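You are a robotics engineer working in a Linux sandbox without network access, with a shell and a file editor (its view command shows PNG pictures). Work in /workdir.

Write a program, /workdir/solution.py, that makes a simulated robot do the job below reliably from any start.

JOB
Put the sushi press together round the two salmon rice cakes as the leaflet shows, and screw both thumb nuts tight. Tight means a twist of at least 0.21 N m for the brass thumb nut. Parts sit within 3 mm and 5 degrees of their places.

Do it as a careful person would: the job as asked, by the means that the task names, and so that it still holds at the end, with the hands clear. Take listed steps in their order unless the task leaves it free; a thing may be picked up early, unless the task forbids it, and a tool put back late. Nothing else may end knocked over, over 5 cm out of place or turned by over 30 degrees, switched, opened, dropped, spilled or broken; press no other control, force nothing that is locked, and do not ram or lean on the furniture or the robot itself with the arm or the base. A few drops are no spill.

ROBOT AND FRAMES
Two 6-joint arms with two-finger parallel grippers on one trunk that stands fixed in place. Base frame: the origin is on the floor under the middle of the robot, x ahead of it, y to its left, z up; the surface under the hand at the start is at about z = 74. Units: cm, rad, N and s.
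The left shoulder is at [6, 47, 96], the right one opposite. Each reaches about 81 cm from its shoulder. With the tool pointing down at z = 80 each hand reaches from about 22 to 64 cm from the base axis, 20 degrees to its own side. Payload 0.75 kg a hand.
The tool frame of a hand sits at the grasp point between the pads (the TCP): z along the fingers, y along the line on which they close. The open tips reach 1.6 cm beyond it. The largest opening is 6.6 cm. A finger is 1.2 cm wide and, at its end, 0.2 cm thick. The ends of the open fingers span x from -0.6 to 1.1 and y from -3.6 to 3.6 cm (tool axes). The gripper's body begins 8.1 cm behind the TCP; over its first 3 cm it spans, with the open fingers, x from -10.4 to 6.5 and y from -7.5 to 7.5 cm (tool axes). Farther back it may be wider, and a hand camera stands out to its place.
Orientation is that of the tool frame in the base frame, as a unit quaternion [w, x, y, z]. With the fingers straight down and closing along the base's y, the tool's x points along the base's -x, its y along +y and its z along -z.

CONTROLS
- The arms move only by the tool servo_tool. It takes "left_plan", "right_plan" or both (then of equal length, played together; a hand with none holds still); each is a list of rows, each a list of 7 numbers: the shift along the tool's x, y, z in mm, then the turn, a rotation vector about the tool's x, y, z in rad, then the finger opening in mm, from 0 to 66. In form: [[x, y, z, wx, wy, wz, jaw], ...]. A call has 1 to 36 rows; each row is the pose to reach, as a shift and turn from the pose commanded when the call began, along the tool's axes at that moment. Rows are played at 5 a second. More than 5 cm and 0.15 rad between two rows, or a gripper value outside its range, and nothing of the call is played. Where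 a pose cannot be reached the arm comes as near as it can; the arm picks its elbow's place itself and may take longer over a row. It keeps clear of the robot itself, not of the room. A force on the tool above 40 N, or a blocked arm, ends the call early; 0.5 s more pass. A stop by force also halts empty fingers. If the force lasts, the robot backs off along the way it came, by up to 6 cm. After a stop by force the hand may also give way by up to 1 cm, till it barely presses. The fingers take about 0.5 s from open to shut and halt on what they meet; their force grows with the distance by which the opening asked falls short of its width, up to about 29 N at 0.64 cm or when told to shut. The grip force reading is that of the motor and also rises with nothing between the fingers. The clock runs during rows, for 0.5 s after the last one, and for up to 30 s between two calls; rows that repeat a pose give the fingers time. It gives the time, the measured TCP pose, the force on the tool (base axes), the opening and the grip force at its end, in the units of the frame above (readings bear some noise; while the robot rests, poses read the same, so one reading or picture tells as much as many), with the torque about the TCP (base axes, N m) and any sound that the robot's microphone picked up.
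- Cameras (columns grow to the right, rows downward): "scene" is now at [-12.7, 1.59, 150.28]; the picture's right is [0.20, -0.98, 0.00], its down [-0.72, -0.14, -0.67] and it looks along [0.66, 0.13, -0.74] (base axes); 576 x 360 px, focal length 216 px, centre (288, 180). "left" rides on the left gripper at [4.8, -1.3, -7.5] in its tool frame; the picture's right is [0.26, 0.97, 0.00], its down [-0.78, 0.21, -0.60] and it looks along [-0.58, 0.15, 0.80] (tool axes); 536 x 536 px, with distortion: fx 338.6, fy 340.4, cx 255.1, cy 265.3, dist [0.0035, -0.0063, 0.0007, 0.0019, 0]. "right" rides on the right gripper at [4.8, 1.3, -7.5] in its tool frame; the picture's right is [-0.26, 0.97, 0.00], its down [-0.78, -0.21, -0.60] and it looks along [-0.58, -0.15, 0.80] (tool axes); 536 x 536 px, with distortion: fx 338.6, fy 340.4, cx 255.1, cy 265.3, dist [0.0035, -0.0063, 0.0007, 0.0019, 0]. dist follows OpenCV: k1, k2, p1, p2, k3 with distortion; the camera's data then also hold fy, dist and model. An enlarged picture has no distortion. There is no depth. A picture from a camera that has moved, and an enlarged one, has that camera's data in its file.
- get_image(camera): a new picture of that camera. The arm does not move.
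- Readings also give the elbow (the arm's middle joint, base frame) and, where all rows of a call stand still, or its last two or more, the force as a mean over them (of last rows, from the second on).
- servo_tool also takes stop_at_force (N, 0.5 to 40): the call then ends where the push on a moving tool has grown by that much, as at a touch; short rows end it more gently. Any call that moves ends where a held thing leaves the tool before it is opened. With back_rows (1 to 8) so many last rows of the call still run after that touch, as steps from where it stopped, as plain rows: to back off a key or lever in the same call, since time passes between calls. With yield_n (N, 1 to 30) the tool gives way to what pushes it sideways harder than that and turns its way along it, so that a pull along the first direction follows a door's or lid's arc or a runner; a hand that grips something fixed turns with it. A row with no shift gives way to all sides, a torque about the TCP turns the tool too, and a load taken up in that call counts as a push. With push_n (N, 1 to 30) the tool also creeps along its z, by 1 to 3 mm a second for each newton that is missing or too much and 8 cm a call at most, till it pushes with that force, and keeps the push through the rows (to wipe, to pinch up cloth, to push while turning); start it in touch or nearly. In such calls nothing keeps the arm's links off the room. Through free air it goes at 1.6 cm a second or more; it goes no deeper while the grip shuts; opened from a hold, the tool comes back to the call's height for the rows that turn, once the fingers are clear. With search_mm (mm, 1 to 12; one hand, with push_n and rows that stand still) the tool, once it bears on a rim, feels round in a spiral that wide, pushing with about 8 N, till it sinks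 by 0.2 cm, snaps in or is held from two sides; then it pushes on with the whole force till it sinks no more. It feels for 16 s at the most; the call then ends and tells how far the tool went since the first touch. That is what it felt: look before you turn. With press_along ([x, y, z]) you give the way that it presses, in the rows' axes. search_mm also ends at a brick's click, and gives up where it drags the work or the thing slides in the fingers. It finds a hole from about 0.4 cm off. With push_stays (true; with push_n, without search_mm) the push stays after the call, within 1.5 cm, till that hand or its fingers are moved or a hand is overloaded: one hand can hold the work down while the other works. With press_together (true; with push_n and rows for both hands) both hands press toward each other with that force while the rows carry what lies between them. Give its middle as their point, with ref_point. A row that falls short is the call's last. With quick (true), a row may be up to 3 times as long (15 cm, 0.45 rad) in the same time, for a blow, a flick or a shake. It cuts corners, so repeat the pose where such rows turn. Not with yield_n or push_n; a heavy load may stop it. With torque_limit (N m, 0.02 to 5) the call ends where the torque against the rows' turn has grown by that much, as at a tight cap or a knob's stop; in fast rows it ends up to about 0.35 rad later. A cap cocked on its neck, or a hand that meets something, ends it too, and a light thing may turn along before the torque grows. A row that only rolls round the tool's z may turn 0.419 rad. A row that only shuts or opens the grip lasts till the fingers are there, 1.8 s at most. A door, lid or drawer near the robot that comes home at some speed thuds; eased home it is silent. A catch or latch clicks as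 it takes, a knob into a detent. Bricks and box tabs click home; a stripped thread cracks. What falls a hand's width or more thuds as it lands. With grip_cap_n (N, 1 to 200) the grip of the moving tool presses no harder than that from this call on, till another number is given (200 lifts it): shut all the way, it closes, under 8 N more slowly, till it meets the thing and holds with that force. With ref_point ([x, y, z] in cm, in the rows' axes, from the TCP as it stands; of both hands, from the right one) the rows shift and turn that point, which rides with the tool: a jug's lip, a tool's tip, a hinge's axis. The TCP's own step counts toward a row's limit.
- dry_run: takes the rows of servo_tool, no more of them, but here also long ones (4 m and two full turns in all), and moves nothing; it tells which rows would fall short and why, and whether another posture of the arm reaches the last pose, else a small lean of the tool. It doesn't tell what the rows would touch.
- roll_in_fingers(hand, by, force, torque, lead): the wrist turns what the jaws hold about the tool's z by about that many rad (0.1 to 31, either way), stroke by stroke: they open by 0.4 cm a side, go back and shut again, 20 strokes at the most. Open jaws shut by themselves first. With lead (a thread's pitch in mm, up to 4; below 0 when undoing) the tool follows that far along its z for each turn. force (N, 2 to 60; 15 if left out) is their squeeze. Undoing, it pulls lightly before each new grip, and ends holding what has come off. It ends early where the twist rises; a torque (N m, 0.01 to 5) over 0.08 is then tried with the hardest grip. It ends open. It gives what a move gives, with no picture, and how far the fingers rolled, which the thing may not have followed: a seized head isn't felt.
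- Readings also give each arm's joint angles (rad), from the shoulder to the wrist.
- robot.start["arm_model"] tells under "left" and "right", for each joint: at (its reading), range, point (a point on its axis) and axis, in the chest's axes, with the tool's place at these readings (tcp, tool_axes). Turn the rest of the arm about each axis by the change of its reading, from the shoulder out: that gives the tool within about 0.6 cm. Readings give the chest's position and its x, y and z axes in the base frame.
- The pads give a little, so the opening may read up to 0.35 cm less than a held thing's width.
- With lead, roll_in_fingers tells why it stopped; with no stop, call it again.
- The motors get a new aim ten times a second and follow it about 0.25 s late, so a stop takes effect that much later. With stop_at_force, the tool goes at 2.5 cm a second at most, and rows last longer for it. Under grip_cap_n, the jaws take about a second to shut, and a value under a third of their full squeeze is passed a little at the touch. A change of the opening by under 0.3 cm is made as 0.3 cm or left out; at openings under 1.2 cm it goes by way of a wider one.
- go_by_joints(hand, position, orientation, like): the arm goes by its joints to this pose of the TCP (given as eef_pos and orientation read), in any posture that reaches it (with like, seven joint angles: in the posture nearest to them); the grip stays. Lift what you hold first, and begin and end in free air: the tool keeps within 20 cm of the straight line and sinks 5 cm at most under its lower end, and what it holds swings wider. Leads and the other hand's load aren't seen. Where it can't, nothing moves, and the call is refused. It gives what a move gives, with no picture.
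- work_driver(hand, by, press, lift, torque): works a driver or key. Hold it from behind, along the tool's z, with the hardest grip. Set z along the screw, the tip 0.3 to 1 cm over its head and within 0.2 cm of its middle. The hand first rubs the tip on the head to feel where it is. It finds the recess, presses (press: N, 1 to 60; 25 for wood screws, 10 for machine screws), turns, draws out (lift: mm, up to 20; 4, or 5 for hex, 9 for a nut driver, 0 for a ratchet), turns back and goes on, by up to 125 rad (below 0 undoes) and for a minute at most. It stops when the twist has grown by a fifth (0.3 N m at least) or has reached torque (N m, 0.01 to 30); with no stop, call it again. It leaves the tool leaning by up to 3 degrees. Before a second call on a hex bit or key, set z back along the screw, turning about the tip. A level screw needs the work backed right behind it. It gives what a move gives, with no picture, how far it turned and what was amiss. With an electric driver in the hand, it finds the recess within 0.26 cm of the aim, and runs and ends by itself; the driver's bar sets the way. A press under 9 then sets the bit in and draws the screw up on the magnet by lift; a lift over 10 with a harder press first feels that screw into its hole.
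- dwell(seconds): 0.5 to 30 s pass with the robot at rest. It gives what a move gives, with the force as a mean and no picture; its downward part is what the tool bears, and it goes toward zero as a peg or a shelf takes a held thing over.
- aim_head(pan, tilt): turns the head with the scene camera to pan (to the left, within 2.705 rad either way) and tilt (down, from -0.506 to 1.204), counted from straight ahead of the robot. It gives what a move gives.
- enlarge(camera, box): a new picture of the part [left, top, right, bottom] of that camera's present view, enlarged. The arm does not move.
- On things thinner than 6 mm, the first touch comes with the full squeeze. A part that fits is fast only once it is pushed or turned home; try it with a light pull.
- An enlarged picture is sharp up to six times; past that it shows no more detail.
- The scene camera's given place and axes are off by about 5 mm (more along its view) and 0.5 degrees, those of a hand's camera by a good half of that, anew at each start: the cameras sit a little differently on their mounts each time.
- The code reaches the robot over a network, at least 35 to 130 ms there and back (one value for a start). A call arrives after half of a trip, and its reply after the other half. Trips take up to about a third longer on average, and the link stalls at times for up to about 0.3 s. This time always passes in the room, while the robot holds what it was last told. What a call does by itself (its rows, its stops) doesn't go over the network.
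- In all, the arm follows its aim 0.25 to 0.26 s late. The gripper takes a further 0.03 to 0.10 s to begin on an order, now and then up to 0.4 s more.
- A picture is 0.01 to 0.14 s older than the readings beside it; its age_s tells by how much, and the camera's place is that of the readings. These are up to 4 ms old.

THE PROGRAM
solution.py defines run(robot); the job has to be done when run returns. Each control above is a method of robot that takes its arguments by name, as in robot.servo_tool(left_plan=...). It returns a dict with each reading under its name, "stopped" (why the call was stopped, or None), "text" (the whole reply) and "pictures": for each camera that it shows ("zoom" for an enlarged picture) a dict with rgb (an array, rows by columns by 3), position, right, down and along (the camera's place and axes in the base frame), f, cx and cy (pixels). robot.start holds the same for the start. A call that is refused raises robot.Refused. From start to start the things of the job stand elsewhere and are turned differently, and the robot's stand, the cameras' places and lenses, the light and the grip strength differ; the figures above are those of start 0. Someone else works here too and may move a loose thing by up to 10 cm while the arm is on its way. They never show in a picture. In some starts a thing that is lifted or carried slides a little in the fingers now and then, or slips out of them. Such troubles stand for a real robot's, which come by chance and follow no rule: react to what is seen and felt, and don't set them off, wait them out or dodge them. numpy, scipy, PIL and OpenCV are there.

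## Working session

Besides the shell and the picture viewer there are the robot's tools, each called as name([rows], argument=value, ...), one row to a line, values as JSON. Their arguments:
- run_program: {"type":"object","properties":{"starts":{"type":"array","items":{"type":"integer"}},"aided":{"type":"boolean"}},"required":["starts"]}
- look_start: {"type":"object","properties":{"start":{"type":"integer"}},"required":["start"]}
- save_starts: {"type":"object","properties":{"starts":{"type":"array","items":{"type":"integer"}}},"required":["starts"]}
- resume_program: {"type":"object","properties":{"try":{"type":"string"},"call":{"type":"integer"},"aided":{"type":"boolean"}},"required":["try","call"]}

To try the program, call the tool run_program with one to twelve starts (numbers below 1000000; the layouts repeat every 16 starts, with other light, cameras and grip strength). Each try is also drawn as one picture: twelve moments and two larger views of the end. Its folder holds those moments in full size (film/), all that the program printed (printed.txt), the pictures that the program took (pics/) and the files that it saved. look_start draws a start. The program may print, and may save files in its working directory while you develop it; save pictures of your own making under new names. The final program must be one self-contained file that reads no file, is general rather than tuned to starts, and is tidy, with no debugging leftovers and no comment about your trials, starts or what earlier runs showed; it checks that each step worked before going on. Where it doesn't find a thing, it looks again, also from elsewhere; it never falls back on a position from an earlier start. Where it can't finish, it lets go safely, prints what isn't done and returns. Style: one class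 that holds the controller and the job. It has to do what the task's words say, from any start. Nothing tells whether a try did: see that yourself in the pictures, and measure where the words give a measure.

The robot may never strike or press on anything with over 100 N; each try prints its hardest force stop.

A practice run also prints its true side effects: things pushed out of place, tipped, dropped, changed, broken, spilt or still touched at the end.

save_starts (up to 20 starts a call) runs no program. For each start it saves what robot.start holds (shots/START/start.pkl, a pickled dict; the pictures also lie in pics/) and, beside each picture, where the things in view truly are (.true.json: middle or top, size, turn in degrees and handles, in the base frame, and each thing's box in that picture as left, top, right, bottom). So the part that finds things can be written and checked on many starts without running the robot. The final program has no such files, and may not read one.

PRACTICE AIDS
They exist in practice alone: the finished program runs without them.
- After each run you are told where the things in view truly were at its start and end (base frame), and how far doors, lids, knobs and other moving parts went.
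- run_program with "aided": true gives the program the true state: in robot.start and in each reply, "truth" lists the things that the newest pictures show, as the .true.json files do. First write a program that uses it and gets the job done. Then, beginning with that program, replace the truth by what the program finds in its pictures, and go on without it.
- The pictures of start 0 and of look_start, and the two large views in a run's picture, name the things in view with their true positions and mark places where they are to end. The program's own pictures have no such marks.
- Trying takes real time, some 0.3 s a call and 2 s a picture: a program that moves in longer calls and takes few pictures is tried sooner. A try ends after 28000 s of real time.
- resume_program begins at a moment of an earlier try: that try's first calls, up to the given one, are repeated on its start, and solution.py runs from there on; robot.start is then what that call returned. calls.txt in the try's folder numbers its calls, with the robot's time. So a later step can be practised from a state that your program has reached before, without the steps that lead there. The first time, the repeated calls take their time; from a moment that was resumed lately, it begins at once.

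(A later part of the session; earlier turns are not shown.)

```bash
cd /workdir; cat dev/p4_arm.py; sed -n 1,330p dev/p6_job.py
```

```text
from p3_find import *  # DEV
# ---------------------------------------------------------------- arms

HANDS = ("left", "right")
JOINTS = [0, 1, 3, 4, 5, 6]
ARM_LINK, WRIST_TO_TOOL, FARTHEST = 30.3, 20.0, 59.3


def new_arm(start, hand):
    """An arm's six moving joints, and what is believed about it.

    .error holds the offsets of the joint readings and a remaining step of the tool; .doubt is its covariance.
    """
    description, chest = start["arm_model"][hand], np.array(start["chest position"])
    at, limits, points, axes = (np.array(description[key], float)[JOINTS] for key in ("at", "range", "point", "axis"))
    return Record(name=hand, side=1 if hand == "left" else -1, at=at, limits=limits, points=points + chest, axes=unit(axes),
                  tool=pose(description["tcp"] + chest, nearest_rotation(description["tool_axes"])),
                  shoulder=points[1] + chest, q=at, command=None, jaw=FULL_OPENING, opened=FULL_OPENING, width=FULL_OPENING,
                  doubt=np.diag(np.square([0.012, 0.015, 0.025, 0.035, 0.035, 0.05, 0.6, 0.6, 0.2, 0.003, 0.003, 0.003])),
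                  mount=inverse(pose_in(start, hand)) @ camera_pose(start["pictures"][hand]), load=None, hold=None,
                  error=np.zeros(12), tried=[])


def pose_in(reply, hand):
    return pose(reply[hand + "_eef_pos"], Rotation.from_quat(np.roll(reply[hand + "_orientation"], -1)).as_matrix())


def forward(arm, q):
    """The tool's pose at these joint angles, and its Jacobian (shift, then turn)."""
    R, p, axes, points = np.eye(3), np.zeros(3), np.empty((6, 3)), np.empty((6, 3))
    for j in range(6):
        axes[j], points[j] = R @ arm.axes[j], R @ arm.points[j] + p
        R = R @ turn(arm.axes[j] * (q[j] - arm.at[j]))
        p = points[j] - R @ arm.points[j]
    T = pose(p, R) @ arm.tool
    return T, np.c_[np.cross(axes, T[:3, 3] - points), axes].T


def joints_for(arm, T, q):
    """Joint angles near q that put the tool at T, and how far (cm) they miss it."""
    scale = np.array([1, 1, 1, 20, 20, 20.0])
    for _ in range(30):
        reached, J = forward(arm, q)
        miss = difference(T, reached) * scale
        if length(miss) < 0.003:
            break
        J = J * scale[:, None]
        step = np.linalg.solve(J.T @ J + 0.3 * np.eye(6), J.T @ miss)
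        q = np.clip(q + step / max(1.0, np.abs(step).max() / 0.4), *arm.limits.T)
    return q, length(miss)


def tool_of(arm, q=None):
    """Where the tool is believed to be in truth, now or at the joint readings q."""
    return nudged(forward(arm, (arm.q if q is None else q) + arm.error[:6])[0], arm.error[6:])


def readings_for(arm, T, q):
    """The joint readings near q at which the tool is truly at T."""
    true, miss = joints_for(arm, nudged(T, -arm.error[6:]), q + arm.error[:6])
    return true - arm.error[:6], miss


def posture_for(arm, T, near=None):
    """The joint readings for T with the elbow up and the wrist bent forward, or None."""
    line = wrist_of(T) - arm.shoulder
    guesses = [np.array([np.arctan2(line[1], line[0]), 0, 1.8, 0, 1.2, roll]) for roll in (0, 2, -2)]
    solutions = (readings_for(arm, T, guess) for guess in (guesses if near is None else [near]))
    return next((q for q, miss in solutions if miss < 0.1 and q[4] > 0.1), None)


def roll_of(arm):
    """How far the wrist is rolled anticlockwise, seen from behind the tool."""
    return arm.side * arm.q[5]


def friction_band(arm, q):
    """Middle and half width of the band in which each joint comes to rest, counted from its command."""
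    beyond = length((wrist_of(forward(arm, q)[0]) - arm.shoulder)[:2]) - 45
    return (np.array([0, 17.5 + 0.33 * beyond, 6, 0, 0, 0]) / 1000, np.array([2.5, 11.5 + 0.15 * beyond, 5.5, 1, 1.5, 1]) / 1000)


def error_gain(arm):
    return np.hstack([forward(arm, arm.q + arm.error[:6])[1], np.eye(6)])


def add_doubt(arm, shift, swing):
    arm.doubt[6:, 6:] += covariance_of([shift] * 3 + [swing] * 3)


def hand_freedom(arm, bodies):
    gain = error_gain(arm)
    return freedom(bodies, tool_of(arm)[:3, 3], gain @ arm.doubt @ gain.T)


def learn_from(arm, free):
    """Shares out what a fit found about the tool's pose among the arm's errors."""
    share = arm.doubt @ error_gain(arm).T @ np.linalg.inv(free.covariance)
    arm.error = arm.error + share @ free.total
    arm.shoulder = arm.points[1] + arm.error[6:9]
    arm.doubt = arm.doubt - share @ (free.covariance - free.remaining) @ share.T
    add_doubt(arm, 0.04, 0.002)


def wrist_of(T):
    return T[..., :3, 3] - WRIST_TO_TOOL * T[..., :3, 2]


def strain(arm, T, headroom=0.0):
    """A cost for stretching and twisting to the tool poses T; infinite where they are out of reach."""
    line = wrist_of(T) - arm.shoulder
    distance = np.linalg.norm(line, axis=-1)
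    stretch = np.maximum(distance, np.linalg.norm(line + Z * headroom, axis=-1))
    across = unit(np.cross(Z, line))
    sag = np.sqrt(np.maximum(ARM_LINK ** 2 - distance ** 2 / 4, 0))[..., None]
    forearm = unit(line / 2 - sag * np.cross(unit(line), across))
    bend = np.arccos(np.clip(np.sum(forearm * T[..., :3, 2], axis=-1), -1, 1))
    hinge = unit(np.cross(forearm, T[..., :3, 2]))
    roll, twist = (np.arccos(np.clip(np.sum(hinge * axis, axis=-1), -1, 1)) for axis in (across, T[..., :3, 1]))
    cost = ((np.maximum(stretch - 53, 0) / 3.5) ** 2 + (twist / 1.7) ** 4 + (roll / 1.3) ** 4
            + (np.maximum(0.6 - bend, 0) / 0.2) ** 2)
    elbow_height = line[..., 2] - ARM_LINK * forearm[..., 2]
    possible = (stretch < FARTHEST) & (np.linalg.norm(line[..., :2], axis=-1) > 17) & (elbow_height > 6.5)
    return np.where(possible & (twist < 2.6) & (roll < 2.0) & (bend > 0.2) & (bend < 2.05), cost, np.inf)


def within_reach(arm, T):
    """T, drawn level toward the shoulder as far as the arm's length demands."""
    line = wrist_of(T) - arm.shoulder
    spare = np.sqrt((FARTHEST - 0.3) ** 2 - line[2] ** 2) - length(line[:2])
    return shifted(T, min(spare, 0) * unit(line * [1, 1, 0]))


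def arm_things(arm):
    return gripper_things(tool_of(arm), arm.width)
from p5_plan import *  # DEV
# ---------------------------------------------------------------- the job

SURVEY_AREAS = [(22, 84, -50, 64), (22, 80, 8, 60), (24, 72, -18, 28), (22, 80, -44, -2)]
CAKE_GRIP, SPINNING_GRIP, FULL_GRIP = 2.5, 8, 200
STROKE, NUT_TORQUE = 1.5 * np.pi, 0.31
DRAG_PRESS = 0.7
LOOKOUTS = [(36, 3), (56, 3), (36, 32), (56, 32), (36, -26), (56, -26)]
MOST_STEPS, MOST_TROUBLES = 80, 16
# How far a held part may have shifted along and turned about the tool's axes since it was last seen.
STEADY, SHAKEN = (0.08, 0.04, 0.08, 0.01, 0.02, 0.01), (0.12, 0.05, 0.15, 0.015, 0.04, 0.015)
CARRIED, SLID = (0.3, 0.1, 0.3, 0.04, 0.1, 0.05), (0.4, 0.05, 0.4, 0.02, 0.15, 0.02)
# The same for a thing that is not held, in the room's axes.
MOVED, JOLTED = (0.6, 0.6, 0, 0, 0, 0.08), (0.2, 0.2, 0.08, 0.015, 0.015, 0.03)
DROPPED_IN, ON_STUD = (0.15, 0.15, 0.25, 0.03, 0.03, 0.03), (0.06, 0.06, 0.15, 0.005, 0.005, 0.001)


class SushiPressJob:
    def __init__(self, robot):
        self.robot = robot
        self.arms = [new_arm(robot.start, hand) for hand in HANDS]
        self.head = Record(T=None, white=None)
        self.things, self.overview = [], []
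        self.troubles, self.finished = 0, False
        self.take_readings(robot.start)

    # ------------------------------------------------------------ moving

    def call(self, control, **arguments):
        reply = getattr(self.robot, control)(**arguments)
        if "left_eef_pos" in reply:
            self.take_readings(reply)
        return reply

    def take_readings(self, reply):
        for arm in self.arms:
            before = forward(arm, arm.q)[0]
            T = pose_in(reply, arm.name)
            arm.q = joints_for(arm, T, np.array(reply[arm.name + "_joint angles"])[JOINTS])[0]
            arm.width = reply[arm.name + "_width"]
            arm.wrench = np.r_[reply[arm.name + "_ft_force"], reply[arm.name + "_ft_torque"]]
            step = difference(T, before)
            travel = np.sqrt(length(step[:3]) + 15 * length(step[3:]))
            add_doubt(arm, 0.03 * travel, 0.001 * travel)
            if arm.load is not None:
                arm.load.T = tool_of(arm) @ arm.hold

    @staticmethod
    def commands_for(arm, path, wound):
        """Poses to command so that the tool, which trails by its joints' friction, follows the path."""
        q = arm.q
        lag = q - joints_for(arm, arm.command, q)[0]
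        commands = []
        for T in path:
            middle, half = friction_band(arm, q)
            if not wound:
                lag = np.clip(lag, middle - half - 0.002, middle + half + 0.002)
            aim, miss = readings_for(arm, T, q)
            if miss > 1.5:
                raise RuntimeError(f"the {arm.name} hand cannot reach")
            edge = middle - np.sign(aim - q) * half
            wanted = np.where(aim > q, np.minimum(lag, edge), np.maximum(lag, edge))
            lag, q = lag + np.clip(np.abs(aim - q) / 0.002, 0, 1) * (wanted - lag), aim
            commands.append(forward(arm, q - lag)[0])
        return commands

    def send(self, arms, commands, **options):
        """Plays lists of commanded poses, one list an arm and all of one length."""
        rows, previous = [], [arm.command for arm in arms]
        for poses in zip(*commands):
            steps = [difference(T, before) for T, before in zip(poses, previous)]
            count = 1 + int(max(max(length(step[:3]) / 4.5, length(step[3:]) / 0.14) for step in steps))
            rows += [[nudged(T, step * (i + 1) / count) for T, step in zip(previous, steps)] for i in range(count)]
            previous = poses
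        for first in range(0, len(rows), 36):
            plans = {}
            for i, arm in enumerate(arms):
                relative = [inverse(arm.command) @ row[i] for row in rows[first:first + 36]]
                plans[arm.name + "_plan"] = [[*map(float, 10 * T[:3, 3]), *map(float, rotvec_of(T)), 10.0 * arm.jaw]
                                             for T in relative]
            reply = self.call("servo_tool", **plans, **options)
            for arm, T in zip(arms, rows[first:first + 36][-1]):
                arm.command = T
                if reply["stopped"] or f"{arm.name} hand out of reach" in reply["text"]:
                    arm.command = forward(arm, arm.q - friction_band(arm, arm.q)[0] * (not reply["stopped"]))[0]
            if reply["stopped"]:
                raise RuntimeError(reply["stopped"])

    def follow(self, arms, paths, wound=False):
        count = max(map(len, paths))
        self.send(arms, [self.commands_for(arm, path + path[-1:] * (count - len(path)), wound) for arm, path in zip(arms, paths)])
        for arm in arms:
            if arm.load is not None and arm.width < 0.5:
                raise RuntimeError(f"the {arm.load.name} has slipped out")

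    def move(self, arm, *waypoints, step=2.0):
        self.follow([arm], [line_of_poses([tool_of(arm), *waypoints], step) + [waypoints[-1]]])

    def settle(self, arm, T, tolerance=0.06, slack=0.0):
        """Corrects the tool until it reads within tolerance of T. Its height may be off by slack more."""
        for _ in range(7):
            now = tool_of(arm)
            aim = shifted(T, Z * np.clip(now[2, 3] - T[2, 3], -slack, slack))
            off = difference(aim, now)
            if max(length(off[:3]), 8 * length(off[3:])) < tolerance:
                return True
            self.follow([arm], [line_of_poses([now, aim], 1.0)], wound=True)
        return False

    def set_jaw(self, arm, opening, **options):
        arm.jaw, arm.opened = min(opening, FULL_OPENING), opening or arm.opened
        self.send([arm], [[arm.command] * 4], **options)

    def other(self, arm):
        return without(self.arms, arm)[0]

    def outermost_first(self):
        """The arms in the order in which they can leave: an empty hand before a full one, a high one before a low one."""
        return sorted(self.arms, key=lambda arm: (arm.load is not None, -tool_of(arm)[2, 3]))

    def moving_bulk(self, arm):
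        load = [] if arm.load is None else [new_thing(arm.load.name, arm.hold)]
        return bulk(gripper_things(np.eye(4), arm.width if load else max(arm.width, arm.jaw)) + load)

    def travel(self, arm, T, margin=2.2):
        fixed = bulk(without(self.things, arm.load) + arm_things(self.other(arm)))
        waypoints = route(arm, T, self.moving_bulk(arm), fixed, margin)
        if not waypoints:
            raise RuntimeError(f"the {arm.name} hand has no clear way")
        self.move(arm, *waypoints, step=3.0 if arm.load is None else 2.0)

    def park(self, arm):
        if not is_parked(arm):
            self.travel(arm, parked(arm))
            self.go_to_park(arm)

    def go_to_park(self, arm):
        """Goes by the joints, through free air only. After that the commanded pose is known exactly."""
        T = parked(arm)
        self.call("go_by_joints", hand=arm.name, position=T[:3, 3].tolist(), like=np.insert(posture_for(arm, T), 2, 0).tolist(),
                  orientation=np.roll(Rotation.from_matrix(T[:3, :3]).as_quat(), 1).tolist())
        arm.command = T

    def lower(self, arm, T, firmness=0.55, step=0.3):
        """Goes down to T in small corrected steps, and gives the height that is left where something stops it.

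        The arm is a spring: it gives up, and stops pressing, when its command has run ahead by firmness (cm).
        """
        pressed = 0.0
        while (left := tool_of(arm)[2, 3] - T[2, 3]) > 0.06:
            if pressed >= firmness:
                self.follow([arm], [[tool_of(arm)]])
                break
            self.follow([arm], [[shifted(T, Z * max(0, left - step))]], wound=True)
            progress = left - tool_of(arm)[2, 3] + T[2, 3]
            pressed = max(0.0, pressed + np.clip(left, 0.2, step) - progress)
        return left

    # ------------------------------------------------------------ looking

    def lens(self, name, camera):
        """A view that only serves to tell where things would show."""
        return new_view(self.robot.start["pictures"][name], camera)

    def picture(self, owner, camera, things, target=None):
        """A view from the head or an arm; with target points, enlarged round them."""
        name = getattr(owner, "name", "scene")
        if target is None:
            picture = self.call("get_image", camera=name)["pictures"][name]
        else:
            lens = self.lens(name, camera)
            pixels = project(lens, target)[0]
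            half = np.maximum(np.ptp(pixels, axis=0) / 2, lens.size / 12)
            middle = np.clip((pixels.min(axis=0) + pixels.max(axis=0)) / 2, lens.size / 12, lens.size * 11 / 12)
            box = np.r_[np.maximum(middle - half, 0), np.minimum(middle + half, lens.size)]
            picture = self.call("enlarge", camera=name, box=[int(value) for value in box])["pictures"]["zoom"]
        view = new_view(picture, camera)
        owner.white = table_white(view, things, owner.white)
        view.odds = colour_odds(view.rgb, owner.white)
        return view

    def calibrate_mount(self, arm):
        """Finds where the hand's camera truly sits, from the fingertips in its picture."""
        arm.white = None
        T = tool_of(arm)
        camera, fingers = Record(T=T @ arm.mount), arm_things(arm)[:2]
        view = self.picture(arm, camera, fingers)
        free = freedom([camera], camera.T[:3, 3], covariance_of([0.2, 0.2, 0.45, 0.005, 0.005, 0.005], camera.T[:3, :3]))
        align_coarsely([view], fingers, fingers, free)
        fit([view], fingers, fingers, [free], (12, 8, 5, 4))
        if min(finger.support for finger in fingers) > 0.6:
            arm.mount = inverse(T) @ camera.T

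    @property
    def base(self):
        return next(thing for thing in self.things if thing.name == "base")

    def riders(self):
        return [thing for thing in self.things if thing.seat is not None]

    def loose(self):
        return [thing for thing in self.things if thing.seat is None and thing.name != "base"]

    def group_of(self, thing):
        return [thing] + (self.riders() if thing.name == "base" else [])

    def put_base_at(self, T):
        group = self.group_of(self.base)
        place(group, [T @ inverse(self.base.T) @ thing.T for thing in group])

    def table_freedoms(self, subjects, shift, swing):
        return [freedom(self.group_of(thing), middle_of(thing), on_table(shift, swing))
                for thing in subjects if thing.seat is None]

    def rider_freedoms(self, subjects):
        """Lets each seated part use the play that it has in its seat."""
        freedoms = []
        for thing in subjects:
            if thing.seat is not None:
                home = self.home_of(thing, thing.seat)
                freedoms.append(freedom([thing], home[:3, 3], covariance_of(PLAY[thing.name], home[:3, :3])))
                freedoms[-1].total = difference(thing.T, home)
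        return freedoms

    def open_seats(self):
        return without(SEATS, *(thing.seat for thing in self.riders()))

    def is_missing(self, name):
        return sum(thing.name == name for thing in self.things) < WANTED[name]

    def is_on_base(self, thing):
        return plate_gaps(self.base.T[None], thing)[0] < 0

    def home_of(self, thing, seat):
        """The pose at which a part is home. For a nut that is anywhere along the thread."""
        home = self.base.T @ seat.local
        sunk = np.clip(home[2, 3] - thing.T[2, 3], 0, THREAD_LENGTH) * (seat.name == "nut")
        return nearest_like(thing.model, shifted(home, -Z * sunk), thing.T)

    def is_home(self, thing, seat, tolerance):
        """A nut is judged more leniently, since it cannot be near its home without being on the stud."""
        return mismatch(thing.model, thing.T, self.home_of(thing, seat)) < tolerance + 0.25 * (seat.name == "nut")

    def forget(self, thing):
        self.things = without(self.things, thing)

    def take_overview(self):
        targets = [np.array(list(product(area[:2], area[2:], (TABLE_Z, 82)))) for area in SURVEY_AREAS]
        self.overview = [self.picture(self.head, self.head, self.things, target) for target in targets]

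    def find_standing(self, names):
        for name in names:
            while self.is_missing(name):
                thing = find(name, [resting_pose(name, 0, PLATTER_TOP * (name == "cake"))], self.overview, self.things)
                if thing.merit < (0.4 if name in BYSTANDERS else 0.5):
                    break
                self.things.append(thing)

    def first_scan(self):
        """Finds the things as they stand at the start, and with them where the head camera truly is."""
        self.take_overview()
        self.find_standing(WANTED)
        if self.things:
            head = freedom([self.head], self.head.T[:3, 3], covariance_of([0.6] * 3 + [0.009] * 3))
            fit(self.overview, self.things, self.things, [head] + self.table_freedoms(self.things, 1.0, 0.1), (5, 3, 3))

    def find_base_again(self):
        """Tries the base, with what rides on it, where it was and wherever else its colours show."""
        base, views, tried = self.base, self.overview, []
        places = likely_places(views[0], "base", [resting_pose("base")], without(self.things, *self.group_of(base)), 3)
        for T in [base.T] + [nearest_like(base.model, T, base.T) for T in places]:
            self.put_base_at(T)
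            fit(views, [base], self.things, self.table_freedoms([base], 1.0, 0.2), (11, 8, 5, 3))
            tried.append((base.support, base.T))
        support, T = max(tried, key=lambda entry: entry[0])
        self.put_base_at(T)
        if support < 0.4:
            self.things = self.loose()
            raise RuntimeError("the base is not to be seen")

    def safe_riders(self):
        """The seated parts that cannot have gone: later parts box them in, or a lost part may merely be hiding them."""
        steps = list(RESTS)
        latest = max((steps.index(thing.name) for thing in self.riders()), default=0)
        return [thing for thing in self.riders() if thing.tight or latest > max(steps.index(thing.name), steps.index("cake"))
                or (thing.name != "long board" and any(map(self.is_missing, steps)))]

    def scan(self):
        """Follows the things with the head camera, and forgets the parts that are no longer where they were."""
        self.take_overview()
        views = self.overview
        fit(views, self.things, self.things, self.table_freedoms(self.things, 0.5, 0.05))
        if self.base.support < 0.7:
            self.find_base_again()
            fit(views, self.things, self.things, self.table_freedoms(self.things, 0.5, 0.05))
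        doubtful = [thing for thing in without(self.things, self.base, *self.safe_riders())
                    if thing.seen > 20 and thing.support < 0.8]
        for thing in doubtful:
            if thing.seat is not None:
                track(views, [thing], self.things, middle_of(thing), covariance_of(JOLTED))
            if thing.support < 0.65 or (thing.seat is not None and not self.is_home(thing, thing.seat, 0.45)):
                self.forget(thing)
        self.find_standing(BYSTANDERS)
        self.things += [thing for thing in doubtful if thing.name in BYSTANDERS and self.is_missing(thing.name)]

    def search(self, name, thoroughly):
        """Seeks a thing with a hand's camera: where the head guesses it to be and, with thoroughly, all over the table."""
        seats = [seat for seat in self.open_seats() if seat.name == name and not self.is_missing("base")]
        homes = [self.base.T @ seat.local for seat in seats]
        guess = find_anyhow(name, self.overview, self.things, homes)
        guesses = [guess] if guess.merit > 0.3 else []
        for target in guesses + [new_thing(name, flat_pose(x, y, 0)) for x, y in LOOKOUTS] * thoroughly:
            arms = sorted(self.arms, key=lambda arm: -arm.side * target.T[1, 3])
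            arm = next((arm for arm in arms if self.watch_from_aside(arm, target)), None)
            if arm is None:
                continue
            self.look(arm)
            view = self.picture(arm, Record(T=tool_of(arm) @ arm.mount), self.things)
            self.park(arm)
            thing = find_anyhow(name, [view] + self.overview, self.things, homes + [guess.T for guess in guesses])
            self.note("search", name, thing.merit, thing.T[:3, 3], np.degrees(tilt_of(thing.T)), DEBUG); DEBUG.clear()  # DEV
            if thing.merit > 0.6:
                thing.seat = next((seat for seat in seats if self.is_home(thing, seat, 0.4)), None)
                self.things.append(thing)
                return True
        return False

    def look(self, arm, part=None, spread=None, helpers=False):
        """Fits the arm's error and the things near to what its camera sees; with helpers, the other cameras too.
```

```bash
cd /workdir; sed -n 330,767p dev/p6_job.py
```

```text
        part may be off by spread: along the tool's axes if it is held, else along the room's.
        """
        if arm.load is not None and arm.load.name == "cake":
            arm.load.model = cake_model(np.where(np.abs(arm.hold[1, :2]) > 0.7, arm.width, CAKE_SIDE))
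        arms = [arm, self.other(arm)] if helpers and not is_parked(self.other(arm)) else [arm]
        hands = {a.name: arm_things(a) for a in self.arms}
        everything = self.things + hands["left"] + hands["right"]
        target = None if part is None else middle_of(part) + max(part.model.reach + 3, 6) * np.r_[np.eye(3), -np.eye(3)]
        views, hand_freedoms = [], []
        for a in arms:
            camera = Record(T=tool_of(a) @ a.mount)
            views.append(self.picture(a, camera, everything, None if a is arm else target))
            hand_freedoms.append(hand_freedom(a, [camera] + hands[a.name] + [a.load] * (a.load is not None)))
        subjects = [thing for thing in self.things if length(middle_of(thing) - tool_of(arm)[:3, 3]) < 35 or thing.name == "base"]
        standing = without(subjects, part)
        if not standing:
            return
        for view, free in zip(views, hand_freedoms):
            if np.trace(free.covariance[:3, :3]) > 0.15 ** 2:
                align_coarsely([view], standing, everything, free)
        if helpers:
            views.append(self.picture(self.head, self.head, everything, target))
        freedoms = hand_freedoms + self.table_freedoms(standing, 0.15, 0.015)
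        if part is not None:
            fit(views, standing, everything, freedoms, (9, 5))
            if helpers and self.base.seen > 100 and self.base.support < 0.7:
                track(views, self.group_of(self.base), everything, middle_of(self.base), on_table(0.5, 0.03))
            held = part is arm.load
            freedoms.append(track(views, [part], everything, carry(tool_of(arm), PAD) if held else middle_of(part),
                                  covariance_of(spread, tool_of(arm)[:3, :3] if held else np.eye(3))))
        fit(views, subjects, everything, freedoms + self.rider_freedoms(standing))
        for a, free in zip(arms, hand_freedoms):
            learn_from(a, free)
        if arm.load is not None:
            arm.hold = inverse(tool_of(arm)) @ arm.load.T

    def watch_from_aside(self, arm, part, keep_clear=()):
        """Brings the arm to where its camera sees most of the part. Tells whether there is such a place."""
        worker, arm.jaw = arm_things(self.other(arm)), FULL_OPENING
        things, mover, places = self.things + worker, gripper_bulk(FULL_OPENING), []
        fixed = bulk(things + list(keep_clear))
        known = information(self.lens("scene", self.head), part, things) + np.diag([10, 10, 10, 200, 200, 200])
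        for T in watching_poses(arm, middle_of(part) - Z):
            if gap_between(mover, T, fixed, 4) >= 4 and np.isfinite(strain(arm, T)):
                doubt = np.diag(np.linalg.inv(known + information(self.lens(arm.name, Record(T=T @ arm.mount)), part, things)))
                places.append((np.log(doubt @ np.repeat([1, part.model.reach ** 2 / 4], 3)) + 0.2 * strain(arm, T), T))
        for _, T in sorted(places, key=lambda place: place[0]):
            if route(arm, T, mover, fixed, 3.5):
                self.travel(arm, T, 3.5)
                return True
        return False

    # ------------------------------------------------------------ handling

    def approach(self, arm, thing, grip):
        """Brings the open fingers before the thing, looking at it twice on the way."""
        arm.jaw, start = FULL_OPENING, thing.T
        self.travel(arm, within_reach(arm, thing.T @ grip @ pose((1.5, 0, -LOOK_BACK))))
        for back in (4.0, None):
            self.look(arm)
            if thing.support < 0.7 and thing.name != "base":
                self.look(arm, thing, MOVED, helpers=True)
            if thing.support < 0.55 or thing.seen < 10 or mismatch(thing.model, thing.T, start) > 1.5:
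                if thing.name != "base":
                    self.forget(thing)
                raise RuntimeError(f"the {thing.name} is not where it was")
            if back:
                self.move(arm, thing.T @ grip @ pose(-Z * back))

    def take(self, way):
        arm, thing, grip = way.arm, way.thing, way.grip
        arm.tried.append(thing.T @ grip.T)
        self.approach(arm, thing, grip.T)
        T = thing.T @ grip.T
        self.set_jaw(arm, way.opening)
        if way.opening < grip.width + 1:
            self.move(arm, T @ pose(-Z * 3), step=1.0)
            self.settle(arm, T @ pose(-Z * 3), 0.1, 0.15)
        self.move(arm, T @ pose(-Z * 2), T @ pose(-Z * 0.5), step=1.0)
        self.settle(arm, T @ pose(-Z * 0.5), 0.2, 0.3)
        if self.lower(arm, T) > 0.35:
            raise RuntimeError(f"the fingers met something above the {thing.name}")
        self.settle(arm, T, 0.17, 0.1)
        hold = inverse(tool_of(arm)) @ thing.T
        hold[1, 3] -= carry(hold, carry(grip.T, PAD))[1]
        self.set_jaw(arm, 0, grip_cap_n=CAKE_GRIP if thing.name == "cake" else FULL_GRIP)
        self.set_jaw(arm, 0)
        if not -0.3 < grip.width - arm.width < (1.1 if thing.name == "cake" else 0.5):
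            raise RuntimeError(f"the grip on the {thing.name} failed")
        arm.load, arm.hold, thing.seat, thing.T = thing, hold, None, tool_of(arm) @ hold
        self.look(arm, thing, SHAKEN, helpers=True)
        if thing.seen > 25 and thing.support < 0.5:
            arm.load = None
            self.forget(thing)
            raise RuntimeError(f"the {thing.name} is not in the fingers as planned")
        self.move(arm, shifted(tool_of(arm), Z * 1.5), step=1.0)

    def aim_for(self, arm, goal, height=0.0):
        """The tool's pose that has the held part this high above the goal."""
        return shifted(nearest_like(arm.load.model, goal, arm.load.T) @ inverse(arm.hold), Z * height)

    def let_go(self, arm, way_out):
        """Opens the fingers as far as there is room, and draws them away in corrected steps."""
        part, arm.load, T = arm.load, None, tool_of(arm)
        part.model = MODELS[part.name]
        self.set_jaw(arm, best_opening(CAKE_SIDE if part.name == "cake" else arm.width + 0.1, T, bulk(self.things), [0])[0])
        for distance in (0.4, 1.0, 2.0, 4.0):
            self.move(arm, within_reach(arm, shifted(T, way_out * distance)), step=1.0)

    def spot_for(self, arm):
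        """The nearest free spot on the table where the arm can leave what it holds, upright if possible."""
        part, others, grip = arm.load, without(self.things, arm.load), Record(T=inverse(arm.hold))
        fixed, opened = bulk(others), gripper_bulk(arm.width + 1.0)
        for tilt in sorted(release_tilts(part.name)):
            spots = np.array([T for spot in free_spots(part.name, tilt, others, headings(8))
                              for T in (like_poses(part.model, spot) if tilt else [spot])]).reshape(-1, 4, 4)
            costs = holding_costs(arm, [grip], spots, 3.0)[:, 0] + 0.1 * np.linalg.norm(spots[:, :3, 3] - part.T[:3, 3], axis=1)
            for i in np.argsort(costs)[:40]:
                if np.isfinite(costs[i]) and gap_between(opened, spots[i] @ grip.T, fixed, 1, False) > 0.8:
                    return spots[i]
        raise RuntimeError(f"no room to put the {part.name} down")

    def set_down(self, arm, spot):
        thing = arm.load
        self.travel(arm, shifted(spot @ inverse(arm.hold), Z * 2.5))
        self.watch_load(arm, CARRIED)
        self.lower(arm, self.aim_for(arm, spot, -0.6))
        self.let_go(arm, -tool_of(arm)[:3, 2])
        spot = nearest_like(thing.model, spot, thing.T)
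        thing.T = nudged(spot, difference(thing.T, spot) * [1, 1, 0, 0, 0, 1])

    def drag(self, way):
        """Draws a part that cannot be gripped into the open, with the shut fingertips pressed on top of it."""
        arm, part = way.arm, way.thing
        arm.tried.append(part.T @ way.grip.T)
        shift = way.goal[:3, 3] - part.T[:3, 3]
        self.approach(arm, part, way.grip.T)
        self.set_jaw(arm, 0, grip_cap_n=SPINNING_GRIP)
        self.move(arm, part.T @ way.grip.T, step=1.0)
        self.lower(arm, shifted(part.T @ way.grip.T, -Z * 1.6))
        pressing = shifted(tool_of(arm), -Z * DRAG_PRESS)
        self.move(arm, pressing, shifted(pressing, shift), step=0.5)
        self.move(arm, within_reach(arm, shifted(tool_of(arm), Z * 4)), step=1.0)
        part.T = shifted(part.T, shift)

    def put_down(self, way):
        """Moves a thing to a free spot on the table."""
        if way is None:
            raise RuntimeError("no way to move a part on")
        if way.grip.width == 0:
            return self.drag(way)
        self.take(way)
        self.set_down(way.arm, way.goal)

    def goal_of(self, seat):
        """Where a part has to go in. That follows the long boards' slots where these guide it."""
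        shift = swing = 0.0
        if seat.name in ("short board", "block"):
            places = [carry(inverse(self.base.T), thing.T[:3, 3]) for thing in self.riders() if thing.name == "long board"]
            shift = np.mean([x for x, _, _ in places])
            swing = np.mean([-(x - shift) / y for x, y, _ in places]) * (1.0 if seat.name == "short board" else 0.5)
        return self.base.T @ shifted(seat.local @ flat_pose(0, 0, swing, 0), X * shift)

    def watch_load(self, arm, spread=STEADY):
        """Measures how the held part sits in the fingers, searching farther where it seems to have slid."""
        self.look(arm, arm.load, spread, helpers=True)
        if arm.load.support < 0.65:
            self.look(arm, arm.load, SLID, helpers=True)

    def line_up(self, arm, seat, height):
        """Brings the held part over its seat by what the cameras see."""
        for _ in range(4):
            self.settle(arm, self.aim_for(arm, self.goal_of(seat), height), 0.08, 0.25)
            self.watch_load(arm)
            if arm.load.support < 0.5:
                raise RuntimeError(f"the {seat.name} is not in the fingers as it was")
            off = difference(self.aim_for(arm, self.goal_of(seat), height), tool_of(arm))
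            if length(off[:2]) < 0.15 and abs(off[2]) < 0.4 and length(off[3:]) < 0.015:
                return

    def sinks_to(self, arm, seat, height, dither):
        """Lowers the held part, and tells whether it got there without catching or pushing a board aside."""
        left = self.lower(arm, shifted(self.aim_for(arm, self.goal_of(seat), height), dither))
        self.watch_load(arm, SHAKEN)
        off = mismatch(arm.load.model, arm.load.T, shifted(self.goal_of(seat), Z * height))
        leaning = [max(np.hypot(*thing.T[:2, 2]), 0.55 - thing.support) for thing in self.riders()
                   if thing.name == "long board" and thing.seen > 40]
        self.note("sink", height, "left", left, "off", off, np.array(leaning))  # DEV
        return left < 0.25 and off < 0.4 and max(leaning, default=0) < 0.05

    def insert(self, arm, seat):
        """Lowers the held part into its seat. Where it catches, it is lifted and tried again."""
        stages = [seat.entry - 0.45, seat.drop] if seat.entry > 2 else [seat.drop]
        station = self.base.T
        for attempt in range(7):
            if mismatch(self.base.model, self.base.T, station) > 1.0:
                raise RuntimeError(f"the {seat.name} pushes the base along")
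            self.line_up(arm, seat, seat.entry + 0.7)
            dither = turn(Z * 2.4 * attempt) @ X * 0.03 * max(0, attempt - 2)
            if all(self.sinks_to(arm, seat, height, dither) for height in stages):
                return self.line_up(arm, seat, seat.drop) if seat.name == "cake" else None
            self.move(arm, self.aim_for(arm, self.goal_of(seat), seat.entry + 1.0), step=0.7)
        raise RuntimeError(f"the {seat.name} does not go in")

    def fit_part(self, way, seat):
        arm, part = way.arm, way.thing
        self.take(way)
        self.travel(arm, shifted(way.goal @ inverse(arm.hold), Z * (seat.entry + 2.5)))
        self.watch_from_aside(self.other(arm), part)
        self.watch_load(arm, CARRIED)
        self.insert(arm, seat)
        self.let_go(arm, Z)
        self.set_jaw(arm, FULL_OPENING)
        part.T = self.home_of(part, seat)
        self.look(arm, part, DROPPED_IN, helpers=True)
        self.note("seated", difference(part.T, self.home_of(part, seat)) * [1, 1, 1, 57, 57, 57], part.support)  # DEV
        if part.support < 0.5 or not self.is_home(part, seat, 0.33):
            if part.support < 0.7:
                self.forget(part)
            raise RuntimeError(f"the {seat.name} did not go home")
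        part.seat = seat

    def twist(self, arm, nut, angle, pitch=0.0, wound=False):
        """Turns the tool clockwise about the nut's axis, and gives the torque with which it then holds."""
        step = -angle * np.r_[Z * pitch / (2 * np.pi), Z]
        path = [nudged(tool_of(arm), step * share, nut.T[:3, 3]) for share in np.linspace(0, 1, 2 + int(abs(angle) / 0.135))[1:]]
        self.follow([arm], [path + path[-1:] * 3], wound)
        return -arm.wrench[3:] @ forward(arm, arm.q)[0][:3, 2]

    def turn_home(self, arm, nut, friction):
        """One slow stroke. Tells whether the torque rose to that of a tight nut."""
        self.set_jaw(arm, 0, grip_cap_n=FULL_GRIP)
        missing = NUT_TORQUE
        while missing > 0 and roll_of(arm) > -2.7:
            missing = NUT_TORQUE + friction - self.twist(arm, nut, np.clip(missing, 0.04, 0.27), THREAD_PITCH, True)
            self.note("turn", arm.q[5], arm.width, NUT_TORQUE - missing)  # DEV
        return missing <= 0

    def screw_down(self, nut):
        """Spins the nut down its stud with a light grip, stroke by stroke, and tightens it by the wrist's torque."""
        def grip(height):
            line = nut.T[:3, 3] - arm.shoulder
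            return tool_pose(nut.T[:3, 3] + Z * (0.75 + height), np.arctan2(line[1], line[0]) + STROKE / 2, 0, TURNING_PAD)

        arm = min(self.arms, key=lambda arm: holding_costs(arm, TURNING_GRIPS, [nut.T], 4.0).min())
        self.travel(arm, within_reach(arm, grip(4)))
        self.set_jaw(arm, 4.4)
        sweep = [thing for yaw in headings(12) for thing in gripper_things(tool_of(arm) @ flat_pose(0, 0, yaw, 2), arm.width)]
        self.watch_from_aside(self.other(arm), nut, sweep)
        self.look(arm, nut, ON_STUD, helpers=True)
        self.move(arm, grip(1.5), grip(0.2), step=0.7)
        frictions = []
        for _ in range(16):
            self.look(arm, nut, ON_STUD, helpers=True)
            sunk = (self.base.T @ nut.seat.local)[2, 3] - nut.T[2, 3]
            self.note("nut", sunk, nut.support, np.array(frictions))  # DEV
            if nut.support < 0.4:
                raise RuntimeError("the nut is not on its stud")
            self.settle(arm, grip(0), 0.08, 0.05)
            self.set_jaw(arm, 0, grip_cap_n=SPINNING_GRIP)
            self.set_jaw(arm, 0)
            if abs(arm.width - 2 * NUT_RADIUS) > 0.4:
                raise RuntimeError("the grip on the nut failed")
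            if sunk < THREAD_LENGTH - 0.16:
                frictions.append(self.twist(arm, nut, STROKE, THREAD_PITCH))
            else:
                nut.tight = self.turn_home(arm, nut, np.clip(np.median(frictions or 0.05), 0.02, 0.12))
            self.set_jaw(arm, 4.4)
            if nut.tight:
                return self.move(arm, within_reach(arm, shifted(tool_of(arm), Z * 4)), step=1.0)
            if sunk > THREAD_LENGTH + NUT_BOSS * 0.75:
                nut.seat, nut.T = None, nut.T @ pose(Z * (NUT_HEIGHT + NUT_BOSS), turn(X * np.pi))
                raise RuntimeError("the nut is upside down, and spins freely")
            self.twist(arm, nut, roll_of(arm) - STROKE / 2)
        raise RuntimeError("the nut does not get tight")

    # ------------------------------------------------------------ steps

    def way_to_table(self, part, station, keep_clear=()):
        seat = part.seat or next(seat for seat in self.open_seats() if seat.name == part.name)
        others = without(self.things, part)
        return way_to_table(self.arms, part, seat, station, others, keep_clear) or way_to_drag(self.arms, part, others)

    def slide_base(self, path, holds):
        """Slides the base along the path, each hand holding one post."""
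        base = self.base
        for arm, hold in zip(self.arms, holds):
            self.approach(arm, base, hold)
            self.set_jaw(arm, POST_OPENING)
        for arm, hold in zip(self.arms, holds):
            self.move(arm, base.T @ hold, step=1.0)
            self.settle(arm, base.T @ hold, 0.15, 0.3)
            self.set_jaw(arm, 0, grip_cap_n=FULL_GRIP)
            if abs(arm.width - 2 * POST_RADIUS) > 0.5:
                raise RuntimeError("the grip on a post failed")
        self.follow(self.arms, [[T @ hold for T in path] for hold in holds])
        for _ in range(2):
            self.follow(self.arms, [[path[-1] @ hold] for hold in holds], wound=True)
        self.put_base_at(path[-1])
        for arm in self.arms:
            self.set_jaw(arm, POST_OPENING)
            self.move(arm, tool_of(arm) @ pose(-Z * 7), step=1.5)

    def fill(self, seat):
        goals, grips = like_poses(MODELS[seat.name], self.goal_of(seat)), grips_for(seat)
        parts = [thing for thing in self.loose() if thing.name == seat.name]
        parts = list(filter(self.is_on_base, parts)) or parts
        ways = [best_way(self.arms, part, goals, np.zeros(len(goals)), grips, without(self.things, part), seat.entry + 2.5,
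                         seat.drop) for part in parts]
        way = min(filter(None, ways), key=lambda way: way.cost, default=None)
        self.note("way", seat.name, way and (way.arm.name, way.cost, way.grip.cost))  # DEV
        if way is not None and way.cost < 12:
            return self.fit_part(way, seat)
        relays = [self.way_to_table(part, self.base.T) for part in parts]
        relay = min(filter(None, relays), key=lambda way: way.cost, default=None)
        self.note("relay", relay and (relay.arm.name, relay.cost, relay.goal[:3, 3]))  # DEV
        if way is not None and (relay is None or way.cost < relay.cost + 3):
            return self.fit_part(way, seat)
        self.put_down(relay)

    def prepare(self):
        for arm in self.arms:
            self.go_to_park(arm)
        self.call("aim_head", pan=0.08, tilt=0.86)
        self.head.T = camera_pose(self.call("get_image", camera="scene")["pictures"]["scene"])
        for arm in self.arms:
            self.calibrate_mount(arm)

    def take_stock(self):
        """Looks over the table with the hands out of the way, and seeks whatever is missing."""
        for arm in self.outermost_first():
            self.park(arm)
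        if self.is_missing("base"):
            self.first_scan()
        else:
            self.scan()
        for name in ["base", "platter", *RESTS]:
            while self.is_missing(name) and self.search(name, thoroughly=False):
                pass
        for name in ["base"] + [seat.name for seat in self.open_seats()[:1]]:
            if self.is_missing(name) and not self.search(name, thoroughly=True) and name not in [t.name for t in self.loose()]:
                self.troubles += MOST_TROUBLES // 3
                raise RuntimeError(f"a {name} is not to be found")

    def slack_nuts(self):
        return [thing for thing in self.riders() if thing.name == "nut" and not thing.tight]

    def in_the_way(self, seat):
        """The parts on the base that belong to later steps and keep the seat from being filled, the latest first."""
        later = list(RESTS)[list(RESTS).index(seat.name) + 1:]
        cakes = [thing for thing in self.riders() if thing.name == "cake"]
        parts = without(self.things, *cakes) if len(cakes) < WANTED["cake"] else self.things
        return [thing for name in reversed(later) for thing in parts if thing.name == name and self.is_on_base(thing)]

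    def next_step(self):
        self.take_stock()
        seats = self.open_seats()
        if self.slack_nuts():
            return self.screw_down(self.slack_nuts()[0])
        if not seats:
            self.finished = True
            return
        for part in self.in_the_way(seats[0])[:1]:
            if part.tight:
                raise RuntimeError(f"a {seats[0].name} is out of place under the nuts")
            return self.put_down(self.way_to_table(part, self.base.T))
        slide = best_slide(self.arms, self.base, seats, self.loose(), self.riders())
        if slide is None:
            self.fill(seats[0])
        elif slide.blockers:
            swept = [new_thing("base", T) for T in slide.path[::3] + slide.path[-1:]]
            self.put_down(self.way_to_table(slide.blockers[0], slide.path[-1], swept))
        else:
            self.slide_base(slide.path, slide.holds)

    # ------------------------------------------------------------ troubles

    def attempt(self, action, *arguments):
        """Does an action, and tells whether it went through."""
        try:
            action(*arguments)
            return True
        except Exception as trouble:
            print(f"Trouble: {trouble}.")
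            self.trouble(trouble)  # DEV
            return False

    def free_hand(self, arm):
        """Sets down what the hand still holds, lets go of what it has caught by mistake, and takes it up and away."""
        self.set_jaw(arm, arm.jaw)
        if arm.load is not None and arm.width < 0.5:
            self.forget(arm.load)
            arm.load = None
        if arm.load is not None:
            self.move(arm, within_reach(arm, shifted(tool_of(arm), Z * 5)), step=1.0)
            self.set_down(arm, self.spot_for(arm))
        elif not is_parked(arm):
            caught = arm.jaw == 0 and arm.width > 0.5
            self.set_jaw(arm, max(arm.opened if caught else arm.jaw, arm.width + 0.6))
            self.move(arm, within_reach(arm, tool_of(arm) @ pose(-Z * 4)), step=1.0)
        self.park(arm)

    def abandon(self, arm):
        """The last resort: lowers what the hand holds onto whatever is below it, and leaves straight up."""
        if arm.load is not None:
            self.attempt(self.lower, arm, shifted(tool_of(arm), -Z * 25))
            self.forget(arm.load)
            arm.load = None
        self.set_jaw(arm, arm.width + 1.5)
        self.send([arm], [line_of_poses([arm.command, shifted(arm.command, Z * max(0, 98 - arm.command[2, 3]))], 2.0)])
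        self.go_to_park(arm)

    def clear_hands(self):
        busy = self.outermost_first()
        for action in (self.free_hand, self.free_hand, self.free_hand, self.abandon):
            busy = [arm for arm in busy if not self.attempt(action, arm)]

    def work(self):
        for _ in range(MOST_STEPS):
            if not self.attempt(self.next_step):
                self.troubles += 1
                self.clear_hands()
            if self.finished or self.troubles >= MOST_TROUBLES:
                return

    def run(self):
        if any(self.attempt(self.prepare) for _ in range(2)):
            self.work()
        if self.finished:
            return print("The press is together, and both nuts are tight.")
        self.clear_hands()
        undone = [f"fitting a {seat.name}" for seat in self.open_seats()] + ["tightening a nut"] * len(self.slack_nuts())
        print("Not done:", ", ".join(undone or ["the last check"]))


def run(robot):
    SushiPressJob(robot).run()
```

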